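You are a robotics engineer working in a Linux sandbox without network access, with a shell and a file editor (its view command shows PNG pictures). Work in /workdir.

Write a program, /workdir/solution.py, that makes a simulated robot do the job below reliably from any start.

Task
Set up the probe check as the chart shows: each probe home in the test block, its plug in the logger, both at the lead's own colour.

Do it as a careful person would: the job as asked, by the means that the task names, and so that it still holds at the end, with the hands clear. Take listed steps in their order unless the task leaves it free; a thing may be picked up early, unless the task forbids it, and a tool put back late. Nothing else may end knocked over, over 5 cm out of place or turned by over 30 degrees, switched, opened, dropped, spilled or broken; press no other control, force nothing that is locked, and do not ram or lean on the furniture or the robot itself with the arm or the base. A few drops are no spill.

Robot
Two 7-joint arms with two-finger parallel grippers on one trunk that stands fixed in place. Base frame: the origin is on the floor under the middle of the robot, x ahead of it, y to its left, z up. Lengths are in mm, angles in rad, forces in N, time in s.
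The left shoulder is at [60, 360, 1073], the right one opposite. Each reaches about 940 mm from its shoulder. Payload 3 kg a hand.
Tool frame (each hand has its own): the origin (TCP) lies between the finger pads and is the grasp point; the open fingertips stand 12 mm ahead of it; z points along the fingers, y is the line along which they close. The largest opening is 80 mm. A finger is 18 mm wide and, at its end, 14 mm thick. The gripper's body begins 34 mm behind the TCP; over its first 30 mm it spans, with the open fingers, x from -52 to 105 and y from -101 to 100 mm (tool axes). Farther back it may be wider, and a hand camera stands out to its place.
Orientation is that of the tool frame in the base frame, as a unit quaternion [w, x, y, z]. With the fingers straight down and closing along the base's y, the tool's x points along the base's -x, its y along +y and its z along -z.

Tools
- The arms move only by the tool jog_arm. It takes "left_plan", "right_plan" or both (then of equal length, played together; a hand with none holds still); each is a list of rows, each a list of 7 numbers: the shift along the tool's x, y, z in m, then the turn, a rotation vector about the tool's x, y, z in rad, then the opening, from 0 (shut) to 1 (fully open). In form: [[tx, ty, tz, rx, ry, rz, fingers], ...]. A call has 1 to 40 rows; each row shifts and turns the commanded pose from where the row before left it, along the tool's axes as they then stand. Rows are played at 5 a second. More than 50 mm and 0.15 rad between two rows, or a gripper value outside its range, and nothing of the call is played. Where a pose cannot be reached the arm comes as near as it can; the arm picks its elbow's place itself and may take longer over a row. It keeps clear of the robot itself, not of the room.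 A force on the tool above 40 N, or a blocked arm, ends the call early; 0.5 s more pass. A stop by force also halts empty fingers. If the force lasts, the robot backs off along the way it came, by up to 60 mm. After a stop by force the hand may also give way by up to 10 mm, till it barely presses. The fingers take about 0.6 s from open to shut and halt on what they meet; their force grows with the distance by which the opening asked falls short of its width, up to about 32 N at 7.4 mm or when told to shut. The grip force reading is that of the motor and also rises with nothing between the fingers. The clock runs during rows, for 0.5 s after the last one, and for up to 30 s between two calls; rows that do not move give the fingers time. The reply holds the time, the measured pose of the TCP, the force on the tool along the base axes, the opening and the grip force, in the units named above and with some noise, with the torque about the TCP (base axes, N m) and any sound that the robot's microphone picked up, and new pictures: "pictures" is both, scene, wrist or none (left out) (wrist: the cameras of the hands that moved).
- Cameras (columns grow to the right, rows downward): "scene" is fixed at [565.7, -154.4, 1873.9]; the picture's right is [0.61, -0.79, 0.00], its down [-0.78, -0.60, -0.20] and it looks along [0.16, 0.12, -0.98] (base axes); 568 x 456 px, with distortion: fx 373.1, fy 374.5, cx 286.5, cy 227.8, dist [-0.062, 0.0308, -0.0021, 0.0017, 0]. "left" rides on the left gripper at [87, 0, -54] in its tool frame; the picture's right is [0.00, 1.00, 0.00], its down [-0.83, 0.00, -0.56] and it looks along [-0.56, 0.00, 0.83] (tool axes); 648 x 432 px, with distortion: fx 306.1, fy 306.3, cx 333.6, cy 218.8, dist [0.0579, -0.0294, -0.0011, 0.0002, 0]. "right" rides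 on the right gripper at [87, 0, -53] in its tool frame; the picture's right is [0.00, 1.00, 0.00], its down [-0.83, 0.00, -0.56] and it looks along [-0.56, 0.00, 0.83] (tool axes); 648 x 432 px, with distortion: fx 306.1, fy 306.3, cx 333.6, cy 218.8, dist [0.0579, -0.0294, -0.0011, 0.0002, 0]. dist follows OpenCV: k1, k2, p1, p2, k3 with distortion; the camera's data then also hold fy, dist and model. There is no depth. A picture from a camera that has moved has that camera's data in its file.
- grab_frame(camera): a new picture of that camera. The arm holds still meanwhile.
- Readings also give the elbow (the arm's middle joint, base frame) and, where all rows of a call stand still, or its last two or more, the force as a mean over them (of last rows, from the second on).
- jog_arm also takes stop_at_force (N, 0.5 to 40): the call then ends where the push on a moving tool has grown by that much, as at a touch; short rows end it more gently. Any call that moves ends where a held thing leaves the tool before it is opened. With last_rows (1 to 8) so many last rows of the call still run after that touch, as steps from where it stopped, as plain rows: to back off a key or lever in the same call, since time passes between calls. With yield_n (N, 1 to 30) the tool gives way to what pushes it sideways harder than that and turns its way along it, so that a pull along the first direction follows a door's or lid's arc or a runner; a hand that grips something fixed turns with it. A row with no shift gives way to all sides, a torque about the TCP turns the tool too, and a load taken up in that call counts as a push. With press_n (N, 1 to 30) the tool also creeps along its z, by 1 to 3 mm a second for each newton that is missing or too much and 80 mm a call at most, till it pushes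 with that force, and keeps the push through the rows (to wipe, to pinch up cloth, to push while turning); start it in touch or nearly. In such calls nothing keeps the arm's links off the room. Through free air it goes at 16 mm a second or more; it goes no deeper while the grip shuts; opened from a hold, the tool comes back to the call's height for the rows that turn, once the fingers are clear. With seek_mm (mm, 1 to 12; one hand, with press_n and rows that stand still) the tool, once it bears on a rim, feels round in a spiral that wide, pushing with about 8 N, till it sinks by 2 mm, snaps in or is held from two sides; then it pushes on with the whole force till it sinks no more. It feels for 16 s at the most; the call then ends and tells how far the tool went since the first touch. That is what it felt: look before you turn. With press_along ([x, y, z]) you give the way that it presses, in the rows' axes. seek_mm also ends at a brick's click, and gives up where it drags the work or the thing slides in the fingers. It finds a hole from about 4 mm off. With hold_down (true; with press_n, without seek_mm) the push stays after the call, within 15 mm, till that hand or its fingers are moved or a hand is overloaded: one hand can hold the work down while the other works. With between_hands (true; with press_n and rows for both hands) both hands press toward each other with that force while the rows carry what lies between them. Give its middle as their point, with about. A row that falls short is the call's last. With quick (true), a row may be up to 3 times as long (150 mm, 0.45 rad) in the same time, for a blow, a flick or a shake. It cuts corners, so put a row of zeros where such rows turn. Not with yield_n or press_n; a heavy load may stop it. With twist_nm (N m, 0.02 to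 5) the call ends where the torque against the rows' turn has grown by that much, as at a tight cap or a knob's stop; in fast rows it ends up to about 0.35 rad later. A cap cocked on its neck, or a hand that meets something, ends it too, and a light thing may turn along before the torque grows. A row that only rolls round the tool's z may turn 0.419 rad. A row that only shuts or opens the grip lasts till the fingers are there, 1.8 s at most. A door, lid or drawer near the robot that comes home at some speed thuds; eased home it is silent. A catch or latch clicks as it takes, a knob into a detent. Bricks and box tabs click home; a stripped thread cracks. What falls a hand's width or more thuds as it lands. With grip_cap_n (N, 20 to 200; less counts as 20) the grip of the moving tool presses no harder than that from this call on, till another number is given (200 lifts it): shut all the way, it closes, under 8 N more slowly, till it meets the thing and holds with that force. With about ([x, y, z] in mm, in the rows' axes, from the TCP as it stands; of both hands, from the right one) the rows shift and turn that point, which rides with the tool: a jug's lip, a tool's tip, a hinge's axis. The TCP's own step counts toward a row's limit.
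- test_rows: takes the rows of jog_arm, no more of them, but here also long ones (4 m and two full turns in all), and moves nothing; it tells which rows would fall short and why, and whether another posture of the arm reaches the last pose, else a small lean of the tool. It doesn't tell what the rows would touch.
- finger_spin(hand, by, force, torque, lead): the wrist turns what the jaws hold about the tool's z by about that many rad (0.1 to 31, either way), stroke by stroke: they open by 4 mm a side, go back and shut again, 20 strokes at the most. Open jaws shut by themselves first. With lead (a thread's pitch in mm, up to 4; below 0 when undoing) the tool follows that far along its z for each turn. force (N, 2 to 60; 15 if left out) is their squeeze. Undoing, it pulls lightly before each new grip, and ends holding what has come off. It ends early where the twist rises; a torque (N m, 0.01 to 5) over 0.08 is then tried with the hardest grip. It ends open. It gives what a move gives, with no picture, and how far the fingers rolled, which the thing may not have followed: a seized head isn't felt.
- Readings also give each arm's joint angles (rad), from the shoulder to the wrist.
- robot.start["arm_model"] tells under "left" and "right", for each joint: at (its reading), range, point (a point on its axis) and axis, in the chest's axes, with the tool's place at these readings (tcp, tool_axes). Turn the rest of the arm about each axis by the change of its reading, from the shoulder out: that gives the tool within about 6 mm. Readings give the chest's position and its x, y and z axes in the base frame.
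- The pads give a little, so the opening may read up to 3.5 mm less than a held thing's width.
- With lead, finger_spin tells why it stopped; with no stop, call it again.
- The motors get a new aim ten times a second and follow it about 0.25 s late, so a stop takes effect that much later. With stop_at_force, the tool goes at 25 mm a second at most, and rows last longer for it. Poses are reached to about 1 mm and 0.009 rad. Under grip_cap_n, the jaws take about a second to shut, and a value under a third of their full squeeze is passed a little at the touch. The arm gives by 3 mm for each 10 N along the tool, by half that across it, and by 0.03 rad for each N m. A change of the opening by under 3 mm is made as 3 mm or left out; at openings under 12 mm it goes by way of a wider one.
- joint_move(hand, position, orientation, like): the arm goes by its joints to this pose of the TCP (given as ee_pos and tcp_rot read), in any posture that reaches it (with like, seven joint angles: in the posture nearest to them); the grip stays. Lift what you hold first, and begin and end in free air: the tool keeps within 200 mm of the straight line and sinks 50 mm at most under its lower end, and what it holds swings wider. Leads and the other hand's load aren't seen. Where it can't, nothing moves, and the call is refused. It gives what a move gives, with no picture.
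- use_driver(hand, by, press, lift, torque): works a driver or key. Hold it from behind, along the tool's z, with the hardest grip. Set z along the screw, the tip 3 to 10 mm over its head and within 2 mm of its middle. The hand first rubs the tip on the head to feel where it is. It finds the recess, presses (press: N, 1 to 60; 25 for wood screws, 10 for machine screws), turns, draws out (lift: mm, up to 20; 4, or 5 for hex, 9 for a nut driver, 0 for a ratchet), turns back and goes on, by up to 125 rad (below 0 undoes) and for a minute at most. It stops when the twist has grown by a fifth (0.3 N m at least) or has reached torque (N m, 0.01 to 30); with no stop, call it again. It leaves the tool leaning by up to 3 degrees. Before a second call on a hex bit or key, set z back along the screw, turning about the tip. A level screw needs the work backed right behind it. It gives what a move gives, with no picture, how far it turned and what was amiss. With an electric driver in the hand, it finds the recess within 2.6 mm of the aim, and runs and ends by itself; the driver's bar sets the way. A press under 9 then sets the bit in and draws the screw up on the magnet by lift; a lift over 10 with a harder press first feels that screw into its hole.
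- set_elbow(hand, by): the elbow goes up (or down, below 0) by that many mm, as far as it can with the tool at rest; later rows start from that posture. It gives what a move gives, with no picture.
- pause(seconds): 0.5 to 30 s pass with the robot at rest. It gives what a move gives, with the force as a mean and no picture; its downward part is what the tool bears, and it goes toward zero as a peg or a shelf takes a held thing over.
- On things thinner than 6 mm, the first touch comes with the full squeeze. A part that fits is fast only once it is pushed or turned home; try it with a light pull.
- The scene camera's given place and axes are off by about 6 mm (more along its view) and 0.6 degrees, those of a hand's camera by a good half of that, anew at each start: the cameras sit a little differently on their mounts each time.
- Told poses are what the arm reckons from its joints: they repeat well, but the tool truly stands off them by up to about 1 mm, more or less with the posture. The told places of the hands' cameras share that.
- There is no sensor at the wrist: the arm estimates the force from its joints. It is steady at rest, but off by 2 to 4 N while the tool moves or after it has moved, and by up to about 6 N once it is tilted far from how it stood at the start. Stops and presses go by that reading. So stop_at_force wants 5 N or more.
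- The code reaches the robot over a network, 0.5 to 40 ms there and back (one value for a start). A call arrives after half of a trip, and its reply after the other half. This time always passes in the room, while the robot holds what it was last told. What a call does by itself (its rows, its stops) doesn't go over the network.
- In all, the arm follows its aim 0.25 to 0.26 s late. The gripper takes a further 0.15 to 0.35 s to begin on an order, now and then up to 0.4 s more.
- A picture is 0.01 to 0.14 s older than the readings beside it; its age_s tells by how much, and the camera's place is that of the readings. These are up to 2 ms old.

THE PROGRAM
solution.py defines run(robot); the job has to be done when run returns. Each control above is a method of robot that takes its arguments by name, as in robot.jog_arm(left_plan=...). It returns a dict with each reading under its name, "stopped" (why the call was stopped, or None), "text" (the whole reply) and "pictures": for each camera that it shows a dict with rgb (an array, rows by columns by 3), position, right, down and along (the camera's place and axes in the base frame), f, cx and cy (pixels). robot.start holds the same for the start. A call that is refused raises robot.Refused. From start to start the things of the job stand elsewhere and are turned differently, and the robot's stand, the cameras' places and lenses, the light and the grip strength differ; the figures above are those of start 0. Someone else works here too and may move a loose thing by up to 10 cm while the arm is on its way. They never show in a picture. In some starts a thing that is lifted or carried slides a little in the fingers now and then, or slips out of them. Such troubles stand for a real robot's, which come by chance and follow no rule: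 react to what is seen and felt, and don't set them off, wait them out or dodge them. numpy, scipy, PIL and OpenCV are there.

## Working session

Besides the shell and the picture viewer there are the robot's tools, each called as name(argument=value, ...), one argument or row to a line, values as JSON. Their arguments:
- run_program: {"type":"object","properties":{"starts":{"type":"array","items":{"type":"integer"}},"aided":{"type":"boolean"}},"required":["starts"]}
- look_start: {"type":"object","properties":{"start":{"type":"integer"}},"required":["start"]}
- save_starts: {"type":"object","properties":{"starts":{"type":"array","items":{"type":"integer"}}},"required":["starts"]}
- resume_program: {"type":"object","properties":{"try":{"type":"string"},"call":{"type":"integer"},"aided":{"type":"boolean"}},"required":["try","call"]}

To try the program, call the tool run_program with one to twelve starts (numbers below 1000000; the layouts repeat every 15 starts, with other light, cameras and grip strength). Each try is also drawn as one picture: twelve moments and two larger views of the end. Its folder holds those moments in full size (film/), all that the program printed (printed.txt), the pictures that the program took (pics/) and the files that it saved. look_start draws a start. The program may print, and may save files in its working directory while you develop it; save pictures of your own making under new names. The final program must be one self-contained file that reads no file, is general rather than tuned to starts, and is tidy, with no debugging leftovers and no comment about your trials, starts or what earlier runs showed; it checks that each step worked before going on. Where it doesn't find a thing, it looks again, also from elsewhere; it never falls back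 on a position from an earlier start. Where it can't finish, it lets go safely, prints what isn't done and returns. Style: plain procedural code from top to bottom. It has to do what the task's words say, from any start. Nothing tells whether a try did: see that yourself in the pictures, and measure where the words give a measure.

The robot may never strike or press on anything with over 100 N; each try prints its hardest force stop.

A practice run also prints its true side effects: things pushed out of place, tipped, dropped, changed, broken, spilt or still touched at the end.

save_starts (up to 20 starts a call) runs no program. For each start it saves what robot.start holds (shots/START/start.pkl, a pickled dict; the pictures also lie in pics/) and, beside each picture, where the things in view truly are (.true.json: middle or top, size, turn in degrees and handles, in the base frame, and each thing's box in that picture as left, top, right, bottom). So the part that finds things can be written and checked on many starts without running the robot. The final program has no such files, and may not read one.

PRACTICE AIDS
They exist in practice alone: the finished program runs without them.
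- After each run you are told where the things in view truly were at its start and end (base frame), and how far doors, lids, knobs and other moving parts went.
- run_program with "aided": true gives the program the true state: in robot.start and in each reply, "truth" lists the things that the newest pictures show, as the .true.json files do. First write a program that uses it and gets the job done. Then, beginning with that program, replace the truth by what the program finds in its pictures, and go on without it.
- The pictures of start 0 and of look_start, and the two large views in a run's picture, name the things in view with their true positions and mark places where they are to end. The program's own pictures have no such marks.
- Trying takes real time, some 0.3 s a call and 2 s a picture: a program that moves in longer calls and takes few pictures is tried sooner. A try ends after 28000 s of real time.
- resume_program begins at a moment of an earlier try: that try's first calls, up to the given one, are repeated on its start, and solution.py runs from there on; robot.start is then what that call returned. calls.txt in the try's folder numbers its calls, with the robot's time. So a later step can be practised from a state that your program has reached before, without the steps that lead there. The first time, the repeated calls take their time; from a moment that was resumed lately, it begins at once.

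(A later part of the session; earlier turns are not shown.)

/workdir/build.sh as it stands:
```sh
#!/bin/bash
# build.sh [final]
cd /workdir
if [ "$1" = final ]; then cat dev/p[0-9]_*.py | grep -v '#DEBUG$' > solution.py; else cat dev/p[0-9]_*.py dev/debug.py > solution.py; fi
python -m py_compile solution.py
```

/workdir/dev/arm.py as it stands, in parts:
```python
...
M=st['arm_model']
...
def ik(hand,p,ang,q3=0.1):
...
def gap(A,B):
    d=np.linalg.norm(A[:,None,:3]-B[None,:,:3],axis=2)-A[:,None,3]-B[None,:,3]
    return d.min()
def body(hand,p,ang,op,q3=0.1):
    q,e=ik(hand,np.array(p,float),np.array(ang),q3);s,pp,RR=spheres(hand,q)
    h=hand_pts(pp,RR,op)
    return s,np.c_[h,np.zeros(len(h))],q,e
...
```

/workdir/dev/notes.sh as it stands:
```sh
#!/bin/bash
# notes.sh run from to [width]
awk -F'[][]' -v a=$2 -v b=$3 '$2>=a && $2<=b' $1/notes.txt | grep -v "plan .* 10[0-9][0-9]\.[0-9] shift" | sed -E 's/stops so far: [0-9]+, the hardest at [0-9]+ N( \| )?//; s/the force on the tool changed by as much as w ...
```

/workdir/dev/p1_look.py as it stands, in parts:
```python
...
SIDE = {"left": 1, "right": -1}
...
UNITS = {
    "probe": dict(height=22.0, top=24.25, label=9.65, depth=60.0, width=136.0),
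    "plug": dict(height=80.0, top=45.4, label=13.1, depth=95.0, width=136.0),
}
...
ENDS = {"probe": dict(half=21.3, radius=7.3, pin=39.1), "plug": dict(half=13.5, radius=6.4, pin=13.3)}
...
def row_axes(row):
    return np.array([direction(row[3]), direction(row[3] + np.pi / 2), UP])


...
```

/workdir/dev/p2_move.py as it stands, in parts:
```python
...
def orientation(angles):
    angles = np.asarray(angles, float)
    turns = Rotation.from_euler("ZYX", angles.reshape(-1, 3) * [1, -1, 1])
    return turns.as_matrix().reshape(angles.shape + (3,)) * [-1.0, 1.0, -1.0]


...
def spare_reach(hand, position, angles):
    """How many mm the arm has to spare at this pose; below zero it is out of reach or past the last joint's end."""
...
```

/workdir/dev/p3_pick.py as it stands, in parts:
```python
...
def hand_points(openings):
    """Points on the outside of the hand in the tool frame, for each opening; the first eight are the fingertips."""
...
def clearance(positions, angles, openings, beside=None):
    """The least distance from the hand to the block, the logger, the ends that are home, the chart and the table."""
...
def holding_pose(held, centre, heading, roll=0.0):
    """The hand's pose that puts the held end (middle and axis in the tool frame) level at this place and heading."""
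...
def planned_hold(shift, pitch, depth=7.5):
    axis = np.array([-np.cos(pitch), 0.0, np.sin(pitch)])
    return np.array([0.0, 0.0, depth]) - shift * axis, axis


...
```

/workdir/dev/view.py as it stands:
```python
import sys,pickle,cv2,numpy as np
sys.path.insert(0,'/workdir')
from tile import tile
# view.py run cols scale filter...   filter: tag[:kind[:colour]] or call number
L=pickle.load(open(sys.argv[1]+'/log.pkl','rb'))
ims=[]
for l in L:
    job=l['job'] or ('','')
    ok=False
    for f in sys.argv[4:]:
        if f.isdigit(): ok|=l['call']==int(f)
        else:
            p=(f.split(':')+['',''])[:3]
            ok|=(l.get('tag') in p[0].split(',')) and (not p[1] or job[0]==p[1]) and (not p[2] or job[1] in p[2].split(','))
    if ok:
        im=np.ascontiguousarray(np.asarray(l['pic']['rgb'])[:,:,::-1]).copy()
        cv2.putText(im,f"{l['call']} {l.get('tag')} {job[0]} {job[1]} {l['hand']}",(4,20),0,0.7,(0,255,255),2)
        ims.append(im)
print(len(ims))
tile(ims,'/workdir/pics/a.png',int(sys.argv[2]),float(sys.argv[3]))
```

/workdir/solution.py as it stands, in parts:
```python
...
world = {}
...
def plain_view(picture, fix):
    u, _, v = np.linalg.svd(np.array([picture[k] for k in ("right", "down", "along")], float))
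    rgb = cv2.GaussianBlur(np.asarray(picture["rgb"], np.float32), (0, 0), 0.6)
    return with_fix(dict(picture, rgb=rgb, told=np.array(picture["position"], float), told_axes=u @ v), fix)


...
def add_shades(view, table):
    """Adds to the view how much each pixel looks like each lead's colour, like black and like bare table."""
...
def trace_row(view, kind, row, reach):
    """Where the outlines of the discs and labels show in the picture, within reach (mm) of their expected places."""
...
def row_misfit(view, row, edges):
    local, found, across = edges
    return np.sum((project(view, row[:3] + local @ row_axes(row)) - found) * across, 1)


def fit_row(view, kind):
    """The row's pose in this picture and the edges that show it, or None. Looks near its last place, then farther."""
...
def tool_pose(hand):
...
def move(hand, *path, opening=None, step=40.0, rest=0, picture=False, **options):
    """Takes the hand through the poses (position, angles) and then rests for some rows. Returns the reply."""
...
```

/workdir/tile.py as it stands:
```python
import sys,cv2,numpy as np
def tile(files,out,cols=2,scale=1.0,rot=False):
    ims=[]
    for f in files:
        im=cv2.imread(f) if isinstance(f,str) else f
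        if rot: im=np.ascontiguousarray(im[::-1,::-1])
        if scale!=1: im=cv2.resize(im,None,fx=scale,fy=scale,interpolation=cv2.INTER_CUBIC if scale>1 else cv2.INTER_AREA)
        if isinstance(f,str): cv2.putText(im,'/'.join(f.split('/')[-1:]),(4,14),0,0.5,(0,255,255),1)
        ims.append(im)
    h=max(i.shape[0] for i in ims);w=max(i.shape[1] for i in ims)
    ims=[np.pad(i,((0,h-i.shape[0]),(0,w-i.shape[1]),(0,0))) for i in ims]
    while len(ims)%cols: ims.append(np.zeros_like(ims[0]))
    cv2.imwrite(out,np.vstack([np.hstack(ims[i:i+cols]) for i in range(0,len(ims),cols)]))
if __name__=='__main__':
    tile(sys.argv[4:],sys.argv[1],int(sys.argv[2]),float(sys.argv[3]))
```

```bash
cd /workdir && ./build.sh && cat > dev/t_row.py <<'E'
import sys,pickle,numpy as np
sys.path.insert(0,'/workdir')
import solution as S
def load(l,table):
    v=S.plain_view(l['pic'],l['fix']); return S.add_shades(v,table)
for run in sys.argv[1:]:
    L=pickle.load(open(run+'/log.pkl','rb'))
    for l in L:
        if l.get('tag') in('entered',) :
            S.world.update(rows=dict(l['rows']),order=l['order']); kind=l['job'][0]
            v=load(l,l['table']); row=l['rows'][kind]
            out=[]
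            for reach in (3.5,2.0,1.0):
                e=S.trace_row(v,kind,row,reach); m=np.abs(S.row_misfit(v,row,e)); out.append((len(m),int((m<0.7).sum()),int((m<1.5).sum())))
            f=S.fit_row(v,kind)
            print(run[-7:],l['call'],l['job'],out,f and (f[0]-row).round(2))
E
python dev/t_row.py runs/013_start16 runs/013_start27 runs/013_start23; python dev/view.py runs/013_start16 2 1.0 38 96 68 137
```

```text
start16 38 ('probe', 'orange') [(86, 47, 70), (106, 51, 82), (107, 56, 88)] None
start16 68 ('probe', 'green') [(118, 77, 108), (117, 80, 112), (121, 85, 118)] [ 0.22 -0.11  0.01  0.  ]
start16 96 ('probe', 'yellow') [(144, 99, 139), (159, 102, 155), (171, 103, 169)] None
start16 137 ('plug', 'yellow') [(166, 76, 134), (165, 75, 133), (164, 83, 140)] [ 0.19 -0.18 -0.27 -0.  ]
start16 160 ('plug', 'green') [(126, 82, 116), (121, 83, 117), (121, 89, 121)] [ 0.02  0.05 -0.07 -0.  ]
start16 183 ('plug', 'orange') [(103, 48, 97), (102, 45, 98), (101, 49, 101)] [ 0.32  0.49 -0.26 -0.  ]
start27 39 ('probe', 'green') [(95, 40, 81), (93, 41, 84), (97, 42, 87)] [-0.09 -0.38 -0.15 -0.  ]
start27 123 ('probe', 'orange') [(89, 49, 74), (91, 52, 88), (101, 59, 100)] [ 0.34  0.04  0.31 -0.  ]
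start27 151 ('probe', 'purple') [(63, 30, 50), (65, 35, 55), (71, 36, 63)] [-1.02 -0.54 -0.09 -0.  ]
start27 212 ('plug', 'purple') [(106, 86, 97), (108, 90, 102), (109, 92, 106)] [-0.   -0.06 -0.11  0.  ]
start27 225 ('plug', 'purple') [(108, 68, 102), (113, 73, 108), (111, 72, 108)] [ 0.02  0.28 -0.09  0.  ]
start27 248 ('plug', 'orange') [(84, 46, 72), (87, 45, 75), (86, 47, 79)] [-0.4  -0.21  0.07 -0.  ]
start23 39 ('probe', 'orange') [(107, 56, 94), (103, 55, 97), (104, 58, 103)] [ 0.18  0.31  0.28 -0.  ]
start23 69 ('probe', 'green') [(124, 88, 113), (123, 90, 117), (131, 96, 128)] [ 0.06  0.03 -0.02  0.  ]
start23 96 ('probe', 'purple') [(83, 62, 80), (85, 67, 83), (89, 71, 88)] [-0.06 -0.08 -0.05 -0.  ]
start23 136 ('plug', 'purple') [(116, 85, 108), (113, 86, 109), (113, 89, 112)] [-0.2  -0.19  0.18  0.  ]
start23 161 ('plug', 'green') [(146, 106, 137), (137, 103, 137), (142, 107, 142)] [ 0.05  0.02 -0.13  0.  ]
start23 186 ('plug', 'orange') [(97, 49, 89), (93, 47, 89), (93, 50, 92)] [-0.02  0.24 -0.2  -0.  ]
4
```

View /workdir/pics/a.png

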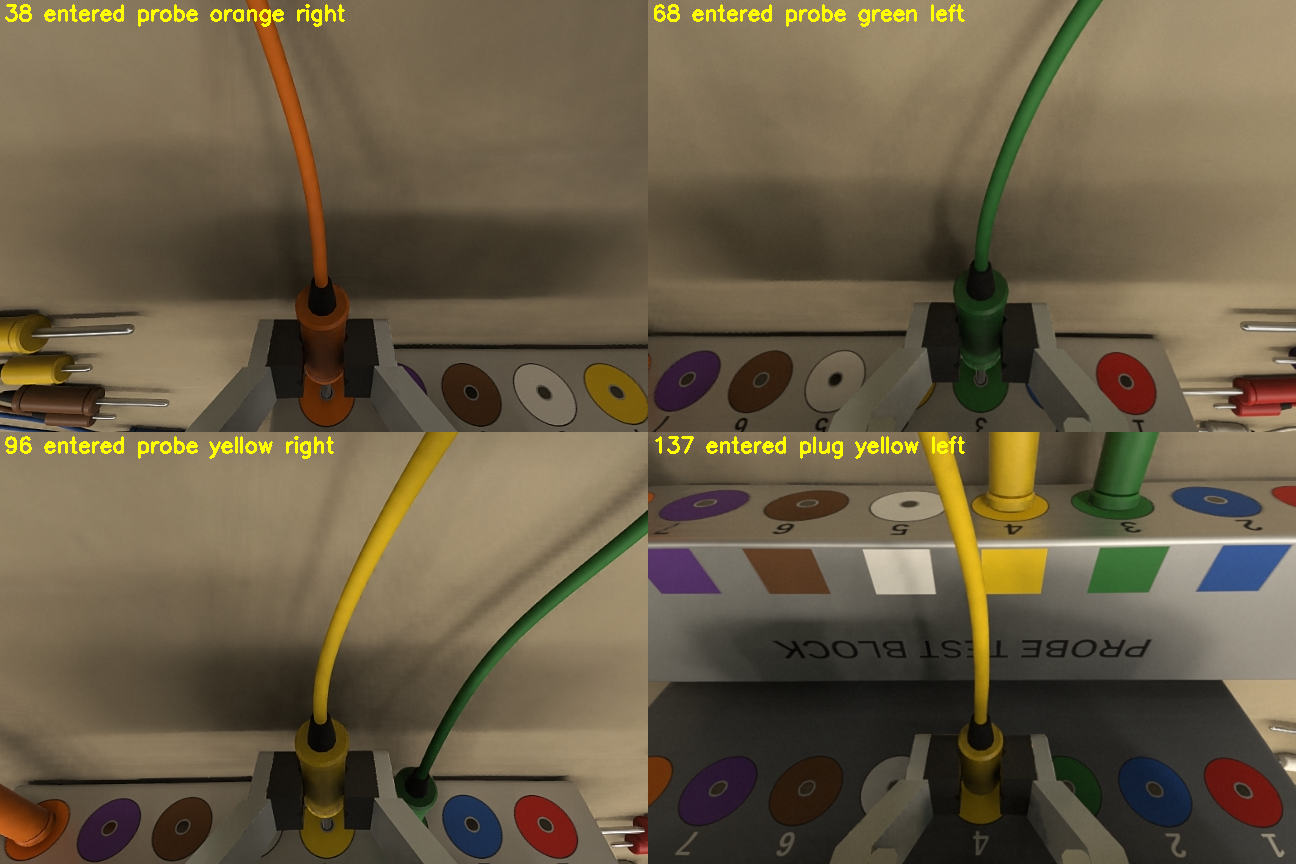

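```bash
cd /workdir && cat > dev/t_hang.py <<'E'
import sys; sys.path.insert(0,'/workdir/dev')
from arm import *
np.set_printoptions(precision=2,suppress=True,linewidth=200)
print([np.round(r,2).tolist() for r in M['left']['range']])
print([np.round(r,2).tolist() for r in M['right']['range']])
for h in (500,410,330):
  for r in (450,500,550,600,650,700,750,800,850):
    row=[]
    for pitch in (5,15,25,35,45,55,65,75):
        p=np.array([60+r,360,740+h]);a=np.array([0,pitch*D,0])
        q,e=ik('left',p,a,0.1)
        row.append(f"{pitch}:{q[5]:5.2f}/{S.spare_reach('left',p,a):4.0f}")
    print(h,r,' '.join(row))
J=pickle.load(open('/workdir/runs/013_start21/joints.pkl','rb'))
for c,l,r,*_ in J:
    if c in (1,11,20,26,27,28,29,30,60,85,86,92,93,94,95,96,97,115,123,124,125,126,127,153,159,182,188,193): print(c,np.round(l,2),np.round(r,2))
E
python dev/t_hang.py
```

```text
[[-2.86, 2.86], [-1.73, 1.73], [-2.86, 2.86], [0.1, 3.04], [-2.86, 2.86], [-0.58, 3.12], [-3.65, 2.08]]
[[-2.86, 2.86], [-1.73, 1.73], [-2.86, 2.86], [0.1, 3.04], [-2.86, 2.86], [-0.58, 3.12], [-3.65, 2.08]]
500 450 5: 1.38/ 217 15: 1.17/ 255 25: 0.95/ 294 35: 0.72/ 333 45: 0.48/ 339 55: 0.22/ 339 65:-0.07/ 339 75:-0.43/ 339
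500 500 5: 1.37/ 182 15: 1.15/ 220 25: 0.92/ 260 35: 0.67/ 298 45: 0.42/ 335 55: 0.15/ 339 65:-0.13/ 339 75:-0.44/ 339
500 550 5: 1.38/ 144 15: 1.14/ 183 25: 0.90/ 222 35: 0.65/ 260 45: 0.39/ 296 55: 0.12/ 326 65:-0.16/ 339 75:-0.46/ 339
500 600 5: 1.42/ 105 15: 1.16/ 144 25: 0.91/ 183 35: 0.65/ 220 45: 0.38/ 254 55: 0.11/ 283 65:-0.16/ 306 75:-0.45/ 319
500 650 5: 1.48/  64 15: 1.20/ 103 25: 0.93/ 142 35: 0.66/ 178 45: 0.39/ 212 55: 0.12/ 239 65:-0.15/ 260 75:-0.43/ 271
500 700 5: 1.60/  22 15: 1.27/  61 25: 0.98/  99 35: 0.70/ 135 45: 0.42/ 168 55: 0.15/ 194 65:-0.12/ 213 75:-0.39/ 223
500 750 5: 1.70/ -21 15: 1.41/  18 25: 1.06/  56 35: 0.76/  91 45: 0.48/ 123 55: 0.20/ 148 65:-0.07/ 166 75:-0.33/ 175
500 800 5: 1.66/ -65 15: 1.49/ -26 25: 1.23/  11 35: 0.86/  46 45: 0.55/  77 55: 0.27/ 101 65: 0.00/ 118 75:-0.26/ 126
500 850 5: 1.62/-110 15: 1.45/ -71 25: 1.27/ -34 35: 1.12/   1 45: 0.68/  31 55: 0.37/  54 65: 0.10/  70 75:-0.09/  78
410 450 5: 1.15/ 278 15: 0.94/ 317 25: 0.71/ 339 35: 0.47/ 339 45: 0.21/ 339 55:-0.07/ 339 65:-0.41/ 339 75:-0.73/ 339
410 500 5: 1.14/ 238 15: 0.92/ 278 25: 0.68/ 316 35: 0.43/ 339 45: 0.16/ 339 55:-0.12/ 339 65:-0.44/ 339 75:-0.75/ 339
410 550 5: 1.15/ 197 15: 0.91/ 236 25: 0.67/ 274 35: 0.41/ 310 45: 0.14/ 339 55:-0.14/ 339 65:-0.44/ 339 75:-0.73/ 339
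410 600 5: 1.18/ 153 15: 0.93/ 193 25: 0.68/ 231 35: 0.42/ 266 45: 0.14/ 296 55:-0.13/ 320 65:-0.42/ 335 75:-0.70/ 339
410 650 5: 1.24/ 109 15: 0.97/ 148 25: 0.71/ 186 35: 0.44/ 220 45: 0.17/ 250 55:-0.11/ 272 65:-0.39/ 286 75:-0.66/ 290
410 700 5: 1.32/  64 15: 1.03/ 103 25: 0.76/ 140 35: 0.48/ 174 45: 0.21/ 202 55:-0.06/ 224 65:-0.34/ 237 75:-0.60/ 240
410 750 5: 1.47/  19 15: 1.13/  57 25: 0.83/  94 35: 0.54/ 127 45: 0.27/ 155 55:-0.00/ 175 65:-0.27/ 187 75:-0.53/ 190
410 800 5: 1.56/ -28 15: 1.31/  11 25: 0.94/  47 35: 0.63/  79 45: 0.34/ 106 55: 0.07/ 126 65:-0.19/ 138 75:-0.44/ 140
410 850 5: 1.53/ -74 15: 1.35/ -36 25: 1.24/  -0 35: 0.77/  32 45: 0.46/  58 55: 0.17/  77 65:-0.06/  88 75:-0.34/  90
330 450 5: 0.94/ 323 15: 0.71/ 339 25: 0.47/ 339 35: 0.21/ 339 45:-0.07/ 339 55:-0.40/ 339 65:-0.74/ 339 75:-1.08/ 339
330 500 5: 0.93/ 279 15: 0.70/ 318 25: 0.45/ 339 35: 0.19/ 339 45:-0.10/ 339 55:-0.41/ 339 65:-0.72/ 339 75:-1.03/ 339
330 550 5: 0.95/ 234 15: 0.71/ 273 25: 0.45/ 309 35: 0.19/ 339 45:-0.09/ 339 55:-0.39/ 339 65:-0.69/ 339 75:-0.98/ 339
330 600 5: 0.99/ 188 15: 0.74/ 226 25: 0.48/ 262 35: 0.21/ 294 45:-0.07/ 320 55:-0.36/ 337 65:-0.64/ 339 75:-0.91/ 339
330 650 5: 1.05/ 141 15: 0.78/ 179 25: 0.52/ 215 35: 0.24/ 246 45:-0.03/ 271 55:-0.31/ 287 65:-0.58/ 294 75:-0.84/ 291
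330 700 5: 1.12/  94 15: 0.85/ 132 25: 0.57/ 167 35: 0.30/ 197 45: 0.03/ 221 55:-0.25/ 237 65:-0.51/ 244 75:-0.77/ 241
330 750 5: 1.24/  46 15: 0.94/  84 25: 0.65/ 118 35: 0.37/ 148 45: 0.10/ 172 55:-0.17/ 188 65:-0.44/ 194 75:-0.68/ 191
330 800 5: 1.54/  -2 15: 1.07/  35 25: 0.75/  70 35: 0.46/  99 45: 0.18/ 122 55:-0.05/ 138 65:-0.35/ 144 75:-0.58/ 141
330 850 5: 1.44/ -50 15: 1.19/ -13 25: 0.92/  21 35: 0.58/  50 45: 0.29/  73 55: 0.03/  88 65:-0.23/  94 75:-0.47/  91
1 [ 0.14  0.11  0.07  1.88 -0.01  1.15  0.21] [-0.13 -0.61 -0.14  2.76 -0.09  0.99 -0.19]
11 [-0.24 -0.6  -0.03  2.75 -0.02  0.99 -0.26] [-0.13 -0.61 -0.14  2.76 -0.09  0.99 -0.19]
20 [-0.24 -0.6  -0.03  2.75 -0.02  0.99 -0.26] [-0.22  0.34  0.35  1.87 -0.11  1.16  0.17]
26 [-0.24 -0.6  -0.03  2.75 -0.02  0.99 -0.26] [-0.68 -0.42  0.88  2.27  0.97  0.26 -0.72]
27 [-0.24 -0.6  -0.03  2.75 -0.02  0.99 -0.26] [-0.86 -0.39  0.79  2.29  0.88  0.23 -0.65]
28 [-0.24 -0.6  -0.03  2.75 -0.02  0.99 -0.26] [-0.72 -0.3   0.87  2.43  2.31  0.06 -2.05]
29 [-0.24 -0.6  -0.03  2.75 -0.02  0.99 -0.26] [-1.54 -0.74  1.92  2.26  1.06  0.66 -0.34]
30 [-0.24 -0.6  -0.03  2.75 -0.02  0.99 -0.26] [-1.69 -0.82  2.09  2.19  1.18  0.62 -0.41]
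60 [ 0.11  0.92  0.44  1.65  0.45  0.22 -0.08] [-1.92 -1.03  2.21  1.93  1.21  0.76 -0.49]
85 [-0.15  0.7   0.69  2.04  0.48 -0.09 -0.22] [-2.16 -0.76  2.43  1.94  0.79  0.63 -0.34]
86 [-0.15  0.7   0.69  2.04  0.48 -0.09 -0.22] [-2.52  0.9   2.3   2.72 -0.68  1.2   0.3 ]
92 [-0.02  0.48  0.39  2.26  0.08  0.38 -1.36] [-2.52  0.9   2.29  2.72 -0.68  1.2   0.3 ]
93 [-0.26 -0.18  0.66  2.2   0.46  0.14 -0.36] [-2.52  0.9   2.29  2.72 -0.68  1.2   0.3 ]
94 [-0.29 -0.29  0.51  2.3   0.5   0.14 -0.38] [-2.52  0.9   2.29  2.72 -0.68  1.2   0.3 ]
95 [ 1.43 -0.2  -0.95  2.66  0.54 -0.44 -0.55] [-2.51  0.9   2.29  2.72 -0.68  1.2   0.3 ]
96 [ 1.61  0.93 -1.11  1.86  0.97  0.83  0.08] [-2.51  0.9   2.29  2.72 -0.68  1.2   0.3 ]
97 [ 1.53  1.06 -1.04  1.75  1.03  0.83  0.22] [-2.51  0.9   2.29  2.72 -0.68  1.2   0.3 ]
115 [ 1.32  1.14 -0.97  1.52  0.99  0.87  0.24] [-0.78  1.17  1.07  1.53 -0.24  0.98 -0.03]
123 [ 2.46 -0.91 -2.2   1.98 -0.83  0.68 -0.79] [-0.96 -0.76  0.68  2.74  0.51  1.1  -0.68]
124 [ 2.17  0.   -1.92  2.05  0.02  0.12 -0.02] [-0.96 -0.76  0.68  2.74  0.51  1.1  -0.68]
125 [ 1.15  0.89 -0.58  0.78  0.63  0.61 -0.22] [-0.96 -0.76  0.68  2.74  0.51  1.1  -0.68]
126 [ 1.19  0.6  -0.23  1.6   0.91  0.   -0.76] [-0.96 -0.76  0.68  2.74  0.51  1.1  -0.68]
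127 [ 1.39  0.99 -0.85  1.43  0.7   0.9   0.44] [-0.96 -0.76  0.68  2.74  0.51  1.1  -0.68]
153 [ 2.61 -0.91 -2.22  1.97 -0.26  0.19  0.33] [-2.04 -0.82  2.35  1.91  0.89  0.68 -0.34]
159 [ 0.69 -0.95 -0.9   2.71 -0.73  1.25  0.33] [-0.72  0.62  0.97  1.71 -0.58  1.08  0.43]
182 [ 2.65 -1.1  -2.04  1.37 -0.34  0.87  0.41] [ 0.08  0.73  0.29  1.58 -0.36  0.7   0.47]
188 [ 2.54 -0.73 -2.24  2.12 -1.18  0.81  2.  ] [-0.36 -0.61  0.09  2.76  0.06  0.99 -0.31]
193 [ 2.86 -1.62 -1.55  1.38 -1.8   1.51  1.19] [-0.04  0.98  0.21  1.15  0.66  1.11 -0.33]
```

```bash
cd /workdir && cat > dev/x2.py <<'E'
def run(robot):
    world.update(robot=robot, reading=robot.start, grip={'left':1.0,'right':0.0})
    def show(n,r): print(n, r['t'], r['right_joint angles'], r['right_elbow'], r['right_ee_pos'], r['right_tcp_rot'], r['right_opening'], '|', ' '.join(l for l in r['text'].split('\n') if not l.startswith(('left_','right_','chest','t:'))))
    show('start', robot.start)
    for by in (100, 400, 400):
        r = robot.set_elbow(hand='right', by=by); world['reading']=r; show('elbow', r)
    p,a=tool_pose('right')
    show('move', move('right',(p+[0,0,20],a),rest=1))
    show('move', move('right',(p+[0,0,0],a),rest=1))
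E
cat dev/p[12]_*.py | grep -v '#DEBUG$' > solution.py; cat dev/x2.py >> solution.py
```

```text
(no output)
```

resume_program(
  try="013_start21",
  call=30,
  aided=true,
)

```text
start 21: the program ran to its end; ended at 99 s after 5 calls; force stops 0; side effects: pc orange probe is still touched; picture: runs/015_start21/film.png
truly, at the start (base frame, mm): red lead middle [738.0, 326.0, 743.0]; red probe middle [722.0, 194.0, 747.0], turned 0.0 degrees; red plug middle [760.0, 215.0, 746.0], turned -180.0 degrees; blue lead middle [808.0, -398.0, 743.0]; blue probe middle [818.0, -265.0, 747.0], turned 169.0 degrees; blue plug middle [853.0, -294.0, 746.0], turned 167.0 degrees; green lead middle [593.0, 251.0, 743.0]; green probe middle [564.0, 121.0, 747.0], turned 177.0 degrees; green plug middle [607.0, 139.0, 746.0], turned -3.0 degrees; yellow lead middle [652.0, -420.0, 743.0]; yellow probe middle [650.0, -287.0, 747.0], turned 173.0 degrees; yellow plug middle [686.0, -312.0, 746.0], turned -7.0 degrees; white lead middle [800.0, 344.0, 743.0]; white probe middle [807.0, 209.0, 747.0], turned -166.0 degrees; white plug middle [843.0, 239.0, 746.0], turned 14.0 degrees; brown lead middle [761.0, -403.0, 743.0]
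truly, at the end (base frame, mm): red lead middle [738.0, 326.0, 743.0]; red probe middle [722.0, 194.0, 747.0], turned 0.0 degrees; red plug middle [760.0, 215.0, 746.0], turned -180.0 degrees; blue lead middle [808.0, -398.0, 743.0]; blue probe middle [818.0, -265.0, 747.0], turned 169.0 degrees; blue plug middle [853.0, -294.0, 746.0], turned 167.0 degrees; green lead middle [593.0, 251.0, 743.0]; green probe middle [564.0, 121.0, 747.0], turned 177.0 degrees; green plug middle [607.0, 139.0, 746.0], turned -3.0 degrees; yellow lead middle [652.0, -420.0, 743.0]; yellow probe middle [650.0, -287.0, 747.0], turned 173.0 degrees; yellow plug middle [686.0, -312.0, 746.0], turned -7.0 degrees; white lead middle [800.0, 344.0, 743.0]; white probe middle [807.0, 209.0, 747.0], turned -166.0 degrees; white plug middle [843.0, 239.0, 746.0], turned 14.0 degrees; brown lead middle [761.0, -403.0, 743.0]
start 93.6 [-1.686, -0.819, 2.089, 2.189, 1.182, 0.623, -0.407] [161.0, -110.9, 1259.0] [593.3, -173.0, 835.4] [0.099, 0.0, 0.995, 0.001] 12.4 | right joints allow a turn about the tool's z of: [2.443, -3.84]
elbow 95.3 [-2.272, -0.457, 2.67, 2.272, 0.412, 0.304, 0.073] [221.1, -227.0, 1324.2] [593.5, -173.2, 835.4] [0.096, 0.0, 0.995, 0.001] 12.4 | right hand out of reach, approached as far as the arm can: row 1
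elbow 96.3 [-2.48, -0.419, 2.85, 2.286, 0.161, 0.278, 0.255] [232.9, -255.1, 1329.0] [593.4, -173.0, 835.3] [0.096, 0.0, 0.995, 0.001] 12.4 | right hand out of reach, approached as far as the arm can: row 1
elbow 97.2 [-2.48, -0.419, 2.85, 2.285, 0.161, 0.278, 0.255] [232.9, -255.1, 1329.0] [593.4, -173.2, 835.3] [0.096, 0.0, 0.995, 0.001] 12.4 | right hand out of reach, approached as far as the arm can: row 1
move 98.1 [-2.414, -0.375, 2.784, 2.293, 0.176, 0.321, 0.243] [219.1, -257.1, 1338.8] [593.2, -172.7, 855.3] [0.096, 0.0, 0.995, 0.001] 12.4 | right joints allow a turn about the tool's z of: [2.443, -3.84]
move 99.1 [-2.395, -0.435, 2.777, 2.281, 0.264, 0.284, 0.178] [229.0, -244.0, 1327.1] [594.0, -173.7, 834.9] [0.096, 0.0, 0.995, 0.001] 12.4 | right joints allow a turn about the tool's z of: [2.443, -3.84]
```

```bash
cd /workdir && dev/notes.sh runs/013_start27 205 232 200; dev/notes.sh runs/013_start16 137 145 200
```

```text
[205] l 482.2 [791. 54.4 893.6] [-0.2 -0.2 -38.3] err [-0.9 -0.8 -0.8] F [1.3, 0.5, 0.2] o 0.0 
[206] l 484.1 [791.8 49.7 882.5] [-0.3 -0. -38.8] err [-0.1 0.5 4.1] F [1.2, -0.4, 0.8] o 0.0 stopped in row 5 (left hand): TOUCH
[207] l 485.8 [791.8 49.8 882.3] [-0.1 0.1 -39.] err F [-7.3, 0.9, 27.5] o 0.0 
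[208] r 489.5 [720.7 -128.9 827.8] [-0.1 12.7 0.] err [0.8 0.2 -0.5] F [0.2, 0.5, 2.6] H[-7.0, 0.8, 27.5] o 11.5 
[208] row (([0.8 , 0.2 , -0.19, -0.01]), 112)
[208] hold [-2.14 -0.35 7.85] yaw 0.08 pitch 12.47 share 0.8
[208] offset [-14.9 -0.29 0.07] [0.31 0.27]
[209] r 491.7 [727.9 -128.9 827.5] [-0.1 12.7 0.1] err [0.3 -0.2 -0.2] F [-0.5, 0.0, 1.9] H[-6.9, 0.8, 27.5] o 11.5 
[209] row (([0.01, 0.2 , -0.01, -0.]), 110)
[209] hold [-1.42 -0.03 7.6] yaw 0.14 pitch 12.77 share 0.91
[209] offset [-8.46 -0.08 -0.28]
[210] r 494.0 [731. -128.6 827.3] [-0.1 12.7 0.1] err [-0.4 0.2 -0.5] F [-0.6, 1.2, 2.4] H[-6.8, 0.8, 27.4] o 11.5 
[210] offset [-5.36 0.24 -0.48]
[211] r 494.9 [734.5 -129.2 828.] [-0.1 12.7 0.1] err [0.1 -0.3 0.2] F [-0.8, 1.2, 1.1] H[-6.7, 0.8, 27.5] o 11.5 
[211] offset [-1.86 -0.34 0.22]
[212] r 496.7 [741.4 -129.1 827.3] [-0.1 12.4 0.] err [-1. -0. -0.6] F [-3.5, 1.0, 0.4] H[-6.7, 0.7, 27.4] o 11.5 
[212] row (([-0. , -0.06, -0.11, 0.]), 109)
[212] hold [-2. -0.17 8.02] yaw -0.13 pitch 12.72 share 0.89
[212] entered [5.63 -0.42 -0.81]
[213] r 498.4 [744.4 -128.8 827.4] [-0.1 12.3 0.] err [-0. -0. -0.4] F [-3.2, -1.0, -0.1] H[-6.7, 0.7, 27.5] o 11.5 
[214] r 499.4 [746.5 -129. 827.3] [-0.1 12.2 -0.1] err [-0.9 -0.1 -0.5] F [-6.1, -0.4, -0.2] H[-6.1, 0.6, 27.1] o 11.5 
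[215] r 500.3 [747.8 -129. 827.5] [0. 12.1 -0.1] err [-1.7 -0.1 -0.2] F [-10.8, -0.6, 0.7] H[-5.9, 0.6, 27.0] o 11.5 
[216] r 501.3 [751. -129.8 827.5] [-0.1 12.1 -0.1] err [0.2 -0.8 -0.5] F [-9.1, -0.9, -0.8] H[-5.3, -0.5, 28.6] o 11.5 
[217] r 502.2 [754.1 -130.5 826.9] [-0.2 12. -0.2] err [0.1 -1.1 -0.9] F [-11.9, -3.7, -0.8] H[-3.5, -2.2, 28.4] o 11.5 
[218] r 503.2 [757.6 -131.2 826.8] [-0.1 12. -0.2] err [0.5 -1. -0.7] F [-11.1, -5.6, -2.7] H[-2.7, -2.9, 27.7] o 11.5 
[218] not snapped [21.79 -2.47 -1.49]
[219] r 505.3 [723.3 -127.7 830.9] [0. 12.5 0.] err [2.5 3.3 4.1] F [1.5, 0.2, 1.8] H[-4.4, -0.9, 27.6] o 11.5 
[220] r 507.9 [720.7 -128.8 827.5] [-0.1 12.5 0.] err [-0. -0.3 -0.4] F [-0.3, 0.3, 1.2] H[-4.7, -0.8, 27.9] o 11.5 
[220] row (([-0.51, -0.96, 0.23, -0.01]), 111)
[220] hold [-1.47 -0.36 6.75] yaw -0.2 pitch 19.44 share 0.89
[220] offset [-15.1 0.41 -2.78] [0.32 -6.93]
[221] r 509.8 [722.8 -129.2 827.] [-0.5 19.6 0.3] err [-0.1 -0.1 0.3] F [0.1, 0.1, 2.5] H[-4.3, -1.0, 28.0] o 11.5 
[221] row (([0.16, 0.01, 0.01, -0.]), 114)
[221] hold [-1.39 -0.31 7.04] yaw 0.0 pitch 19.31 share 0.83
[221] offset [-11.99 0.03 0.18] [0.37 0.28]
[222] r 511.8 [726.9 -129.1 826.9] [-0.5 19.6 0.3] err [0.1 0.2 0.1] F [0.2, 0.3, 2.4] H[-4.6, -0.8, 28.0] o 11.5 
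[222] row (([-0.07, -0.06, -0.15, -0.]), 114)
[222] hold [-1.42 -0.47 7.15] yaw -0.03 pitch 19.27 share 0.93
[222] offset [-7.72 0.07 0.15]
[223] r 513.6 [729.7 -129.5 826.5] [-0.6 19.6 0.3] err [0.1 -0.3 -0.2] F [-0.7, 0.5, 2.2] H[-4.5, -1.0, 28.0] o 11.5 
[223] offset [-4.91 -0.35 -0.25]
[224] r 514.6 [732.1 -129.4 827.] [-0.6 19.6 0.3] err [-0.5 -0.2 0.3] F [-0.9, 0.3, 2.3] H[-4.4, -0.8, 28.1] o 11.5 
[224] offset [-2.51 -0.22 0.25]
[225] r 516.3 [740.2 -129.6 826.3] [-0.6 19.5 0.3] err [-0.4 -0.2 -0.6] F [-3.5, 1.1, 2.6] H[-4.4, -0.7, 27.9] o 11.5 
[225] row (([0.02, 0.28, -0.09, 0.]), 110)
[225] hold [-1.2 -0.25 7.11] yaw -0.13 pitch 19.23 share 0.89
[225] entered [5.27 -0.42 -0.44]
[226] r 518.0 [743.2 -129.8 826.5] [-0.6 19.5 0.3] err [-0. -0.5 -0.4] F [-2.6, 1.3, 2.1] H[-4.1, -0.8, 27.9] o 11.5 
[227] r 519.0 [745.1 -129.5 826.5] [-0.7 19.3 0.2] err [-1.1 -0.1 -0.4] F [-8.1, -1.3, 0.5] H[-3.9, -0.9, 27.6] o 11.5 
[228] r 520.0 [746.9 -129.8 826.2] [-0.7 19.2 0.2] err [-1.2 -0.2 -0.5] F [-11.7, -2.0, 1.8] H[-3.5, -0.9, 27.2] o 11.5 
[229] r 520.9 [751.3 -130.1 826.5] [-0.7 19.1 0.2] err [1.4 -0.2 -0.3] F [-8.6, -2.4, -0.6] H[-3.2, -0.7, 27.1] o 11.5 heard: snap | 
[229] pushed [16.34 -0.85 -0.42]
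[230] r 522.8 [753.1 -128.7 828.7] [-0.8 19.7 0.4] err F [1.1, 0.0, 1.8] H[-3.5, -0.6, 27.3] o 18.7 
[231] l 525.5 [792. 105.5 956.7] [0.1 0.1 -38.6] err [-0.8 -0.4 -15.5] F [0.7, -0.3, -1.2] o 0.0 
[232] r 527.5 [735.7 -128.3 875.8] [-0.7 19.6 0.5] err [-1.2 0. 0.8] F [1.4, 1.0, 1.2] o 18.7 
[137] l 355.1 [727.9 5.6 827.9] [-1. 11.2 0.1] err [-0.6 0.1 -0.5] F [-4.2, 1.9, -0.6] H[-9.4, 0.9, 27.7] o 11.8 
[137] row (([0.19, -0.18, -0.27, -0.]), 164)
[137] hold [-0.98 0.03 8.46] yaw 0.05 pitch 11.14 share 0.98
[137] entered [5.3 -0.08 -0.81]
[138] l 356.7 [731.1 5.7 828.] [-1.3 11.1 0.1] err [0.2 -0.1 -0.2] F [-3.3, -0.3, -2.2] H[-10.1, 0.7, 28.1] o 11.8 
[139] l 357.6 [732.4 5.7 828.1] [-1.2 11.1 0.1] err [-1.7 0.1 0.] F [-8.5, 1.9, 0.7] H[-9.4, 0.8, 27.7] o 11.8 
[140] l 358.5 [733.8 5.4 828.2] [-1.2 10.9 0.2] err [-1.6 -0.5 -0.3] F [-13.7, 3.2, -0.1] H[-9.0, 0.9, 27.4] o 11.8 
[141] l 359.4 [738.2 5.4 828.2] [-1.3 11. 0.1] err [1.4 -0.5 -0.3] F [-10.1, 1.0, -2.0] H[-9.4, 0.9, 27.7] o 11.8 heard: snap
[141] pushed [15.57 -0.17 -0.63]
[142] l 360.9 [740.6 5.7 829.8] [-1.3 11. 0.1] err F [-0.4, 0.0, -1.2] H[-9.8, 0.8, 27.9] o 18.9 
[143] r 362.9 [774.3 -197.7 954.2] [-1.1 0. 43.] err [0.3 1. -14.2] F [-2.1, 1.0, -0.4] o 0.0 
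[144] l 364.9 [730.7 5.5 878.7] [-1.4 11.1 0.] err [-1. -0.4 0.3] F [1.3, 0.3, -0.7] o 18.9 
[145] l 366.5 [730.7 5.6 878.7] [-1.4 11.1 0.] err F [1.2, 0.2, -0.7] o 49.8 
[145] row (([0.34, 0.07, 0.04, 0.]), 309)
[145] stands out [-3. -1. -0.] 0.87 outline [-2. -0. 1.5]
[145] ===== plug green 366.5
[145] plan left 0.0 shift -2.5 slant 0 [44. 12. 0.] open 23 depth 8.4 room 27 spare 184 True
[145] plan right 18.7 shift -5.0 slant 0 [44. 18. 0.] open 23 depth 9.2 room 17 spare 14 False
```

```bash
cd /workdir && ./build.sh && grep -ho "hardest at [0-9]* N" runs/013*/notes.txt | sort | uniq -c | sort -k4 -n | tail -4; cat > dev/t_hold.py <<'E'
import sys; sys.path.insert(0,'/workdir/dev')
from arm import *
np.set_printoptions(precision=2,suppress=True,linewidth=200)
def holder(hand,kind,row,along,pitch,back,roll):
    side=S.SIDE[hand];axes=S.row_axes(row)
    angles=np.array([row[3],pitch*D,-side*roll*D])
    tips=S.hand_points([0.0])[0,:8]@S.orientation(angles).T
    pos=row[:3]+[back,side*along,S.UNITS[kind]['top']]@axes-tips[tips[:,2]<tips[:,2].min()+1].mean(0)
    return pos,angles
for kind,rows in (('plug',[(760,-100),(760,0),(760,90)]),('probe',[(670,-100),(670,90)])):
 for ys in (-112,-80,-48,-16):
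  for lean in (0,12,20):
    res=[]
    for d in (182,160,140,120,100):
        worst=[1e9]*3
        for x,y in rows:
            S.world.update(rows={'plug':np.array([760,y,820,0.]),'probe':np.array([670,y,762,0.])},home=[],wall=np.full(750,1100.))
            row=S.world['rows'][kind];along=min(ys+d,128)
            roll=np.interp(along,[-10,70,128],[28,33,43])
            for pitch,back in ((0,26),(0,18),(12,18),(24,18)):
                p,a=holder('left',kind,row,along,pitch,back,roll)
                if S.clearance((p+10*S.UP)[None],a[None],[0.0])[0]>7:break
            held=S.planned_hold(1,12*D)
            for dep,rise in ((0,0),(-40,65)):
              pi,ai=S.holding_pose(held,row[:3]+[dep-S.ENDS[kind]['half'],ys,rise],0.0,lean*D)
              for q3 in(-0.3,0.3):
                A=body('right',pi,ai,12.5,q3);B=body('left',p,a,0,-q3)
                g=[min(gap(A[0],B[0]),gap(A[0],B[1]),gap(A[1],B[0])),gap(A[1],B[1]),S.spare_reach('left',p,a)]
                worst=np.minimum(worst,g)
        res.append(f"d{d}: {worst.round().astype(int)}")
    print(kind,ys,'lean',lean,' '.join(res),flush=True)
E
timeout 550 python dev/t_hold.py
```

```text
    404 hardest at 40 N
    191 hardest at 43 N
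plug -112 lean 0 d182: [80 40 26] d160: [58 23 16] d140: [40 16  6] d120: [21  8 -4] d100: [  2   0 -15]
plug -112 lean 12 d182: [87 54 26] d160: [66 33 16] d140: [47 18  6] d120: [30  8 -4] d100: [ 13   4 -15]
plug -112 lean 20 d182: [97 64 26] d160: [80 44 16] d140: [60 28  6] d120: [43 10 -4] d100: [ 24   5 -15]
plug -80 lean 0 d182: [90 48 42] d160: [64 28 31] d140: [43 17 21] d120: [25 10 12] d100: [9 4 2]
plug -80 lean 12 d182: [103  63  42] d160: [77 39 31] d140: [54 21 21] d120: [36 11 12] d100: [18  5  2]
plug -80 lean 20 d182: [106  73  42] d160: [87 49 31] d140: [64 31 21] d120: [44 15 12] d100: [26  6  2]
plug -48 lean 0 d182: [94 52 53] d160: [74 37 47] d140: [50 21 37] d120: [29 12 27] d100: [11  4 18]
plug -48 lean 12 d182: [109  66  53] d160: [98 47 47] d140: [71 28 37] d120: [46 14 27] d100: [27  6 18]
plug -48 lean 20 d182: [111  75  53] d160: [99 58 47] d140: [77 37 37] d120: [51 18 27] d100: [30  6 18]
plug -16 lean 0 d182: [65 32 53] d160: [65 32 53] d140: [60 28 51] d120: [37 14 43] d100: [15  3 33]
plug -16 lean 12 d182: [91 40 53] d160: [91 40 53] d140: [87 36 51] d120: [62 17 43] d100: [40  8 33]
plug -16 lean 20 d182: [98 50 53] d160: [98 50 53] d140: [95 46 51] d120: [69 27 43] d100: [43 10 33]
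probe -112 lean 0 d182: [70 35 99] d160: [49 17 88] d140: [32 10 78] d120: [15  9 66] d100: [ 1  7 55]
probe -112 lean 12 d182: [53 51 99] d160: [31 31 88] d140: [12 15 78] d120: [-7  8 66] d100: [-25   7  55]
probe -112 lean 20 d182: [77 59 99] d160: [56 40 88] d140: [37 24 78] d120: [18 11 66] d100: [-2  6 55]
probe -80 lean 0 d182: [ 94  45 116] d160: [ 67  22 105] d140: [46 11 94] d120: [28  9 84] d100: [11  7 73]
probe -80 lean 12 d182: [ 74  60 116] d160: [ 42  37 105] d140: [18 19 94] d120: [-1 10 84] d100: [-20   6  73]
probe -80 lean 20 d182: [ 91  69 116] d160: [ 59  45 105] d140: [36 27 94] d120: [17 13 84] d100: [-2  6 73]
probe -48 lean 0 d182: [ 97  48 127] d160: [ 77  31 121] d140: [ 54  15 111] d120: [ 31  10 100] d100: [13  5 90]
probe -48 lean 12 d182: [ 94  63 127] d160: [ 69  46 121] d140: [ 39  27 111] d120: [ 11  10 100] d100: [-9  7 90]
probe -48 lean 20 d182: [104  72 127] d160: [ 78  54 121] d140: [ 47  35 111] d120: [ 19  17 100] d100: [-1  6 90]
probe -16 lean 0 d182: [ 69  25 127] d160: [ 69  25 127] d140: [ 64  22 126] d120: [ 41  11 117] d100: [ 19   3 107]
probe -16 lean 12 d182: [ 77  39 127] d160: [ 77  39 127] d140: [ 71  35 126] d120: [ 41  15 117] d100: [ 13   8 107]
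probe -16 lean 20 d182: [ 78  46 127] d160: [ 78  46 127] d140: [ 72  42 126] d120: [ 40  24 117] d100: [ 10   6 107]
```

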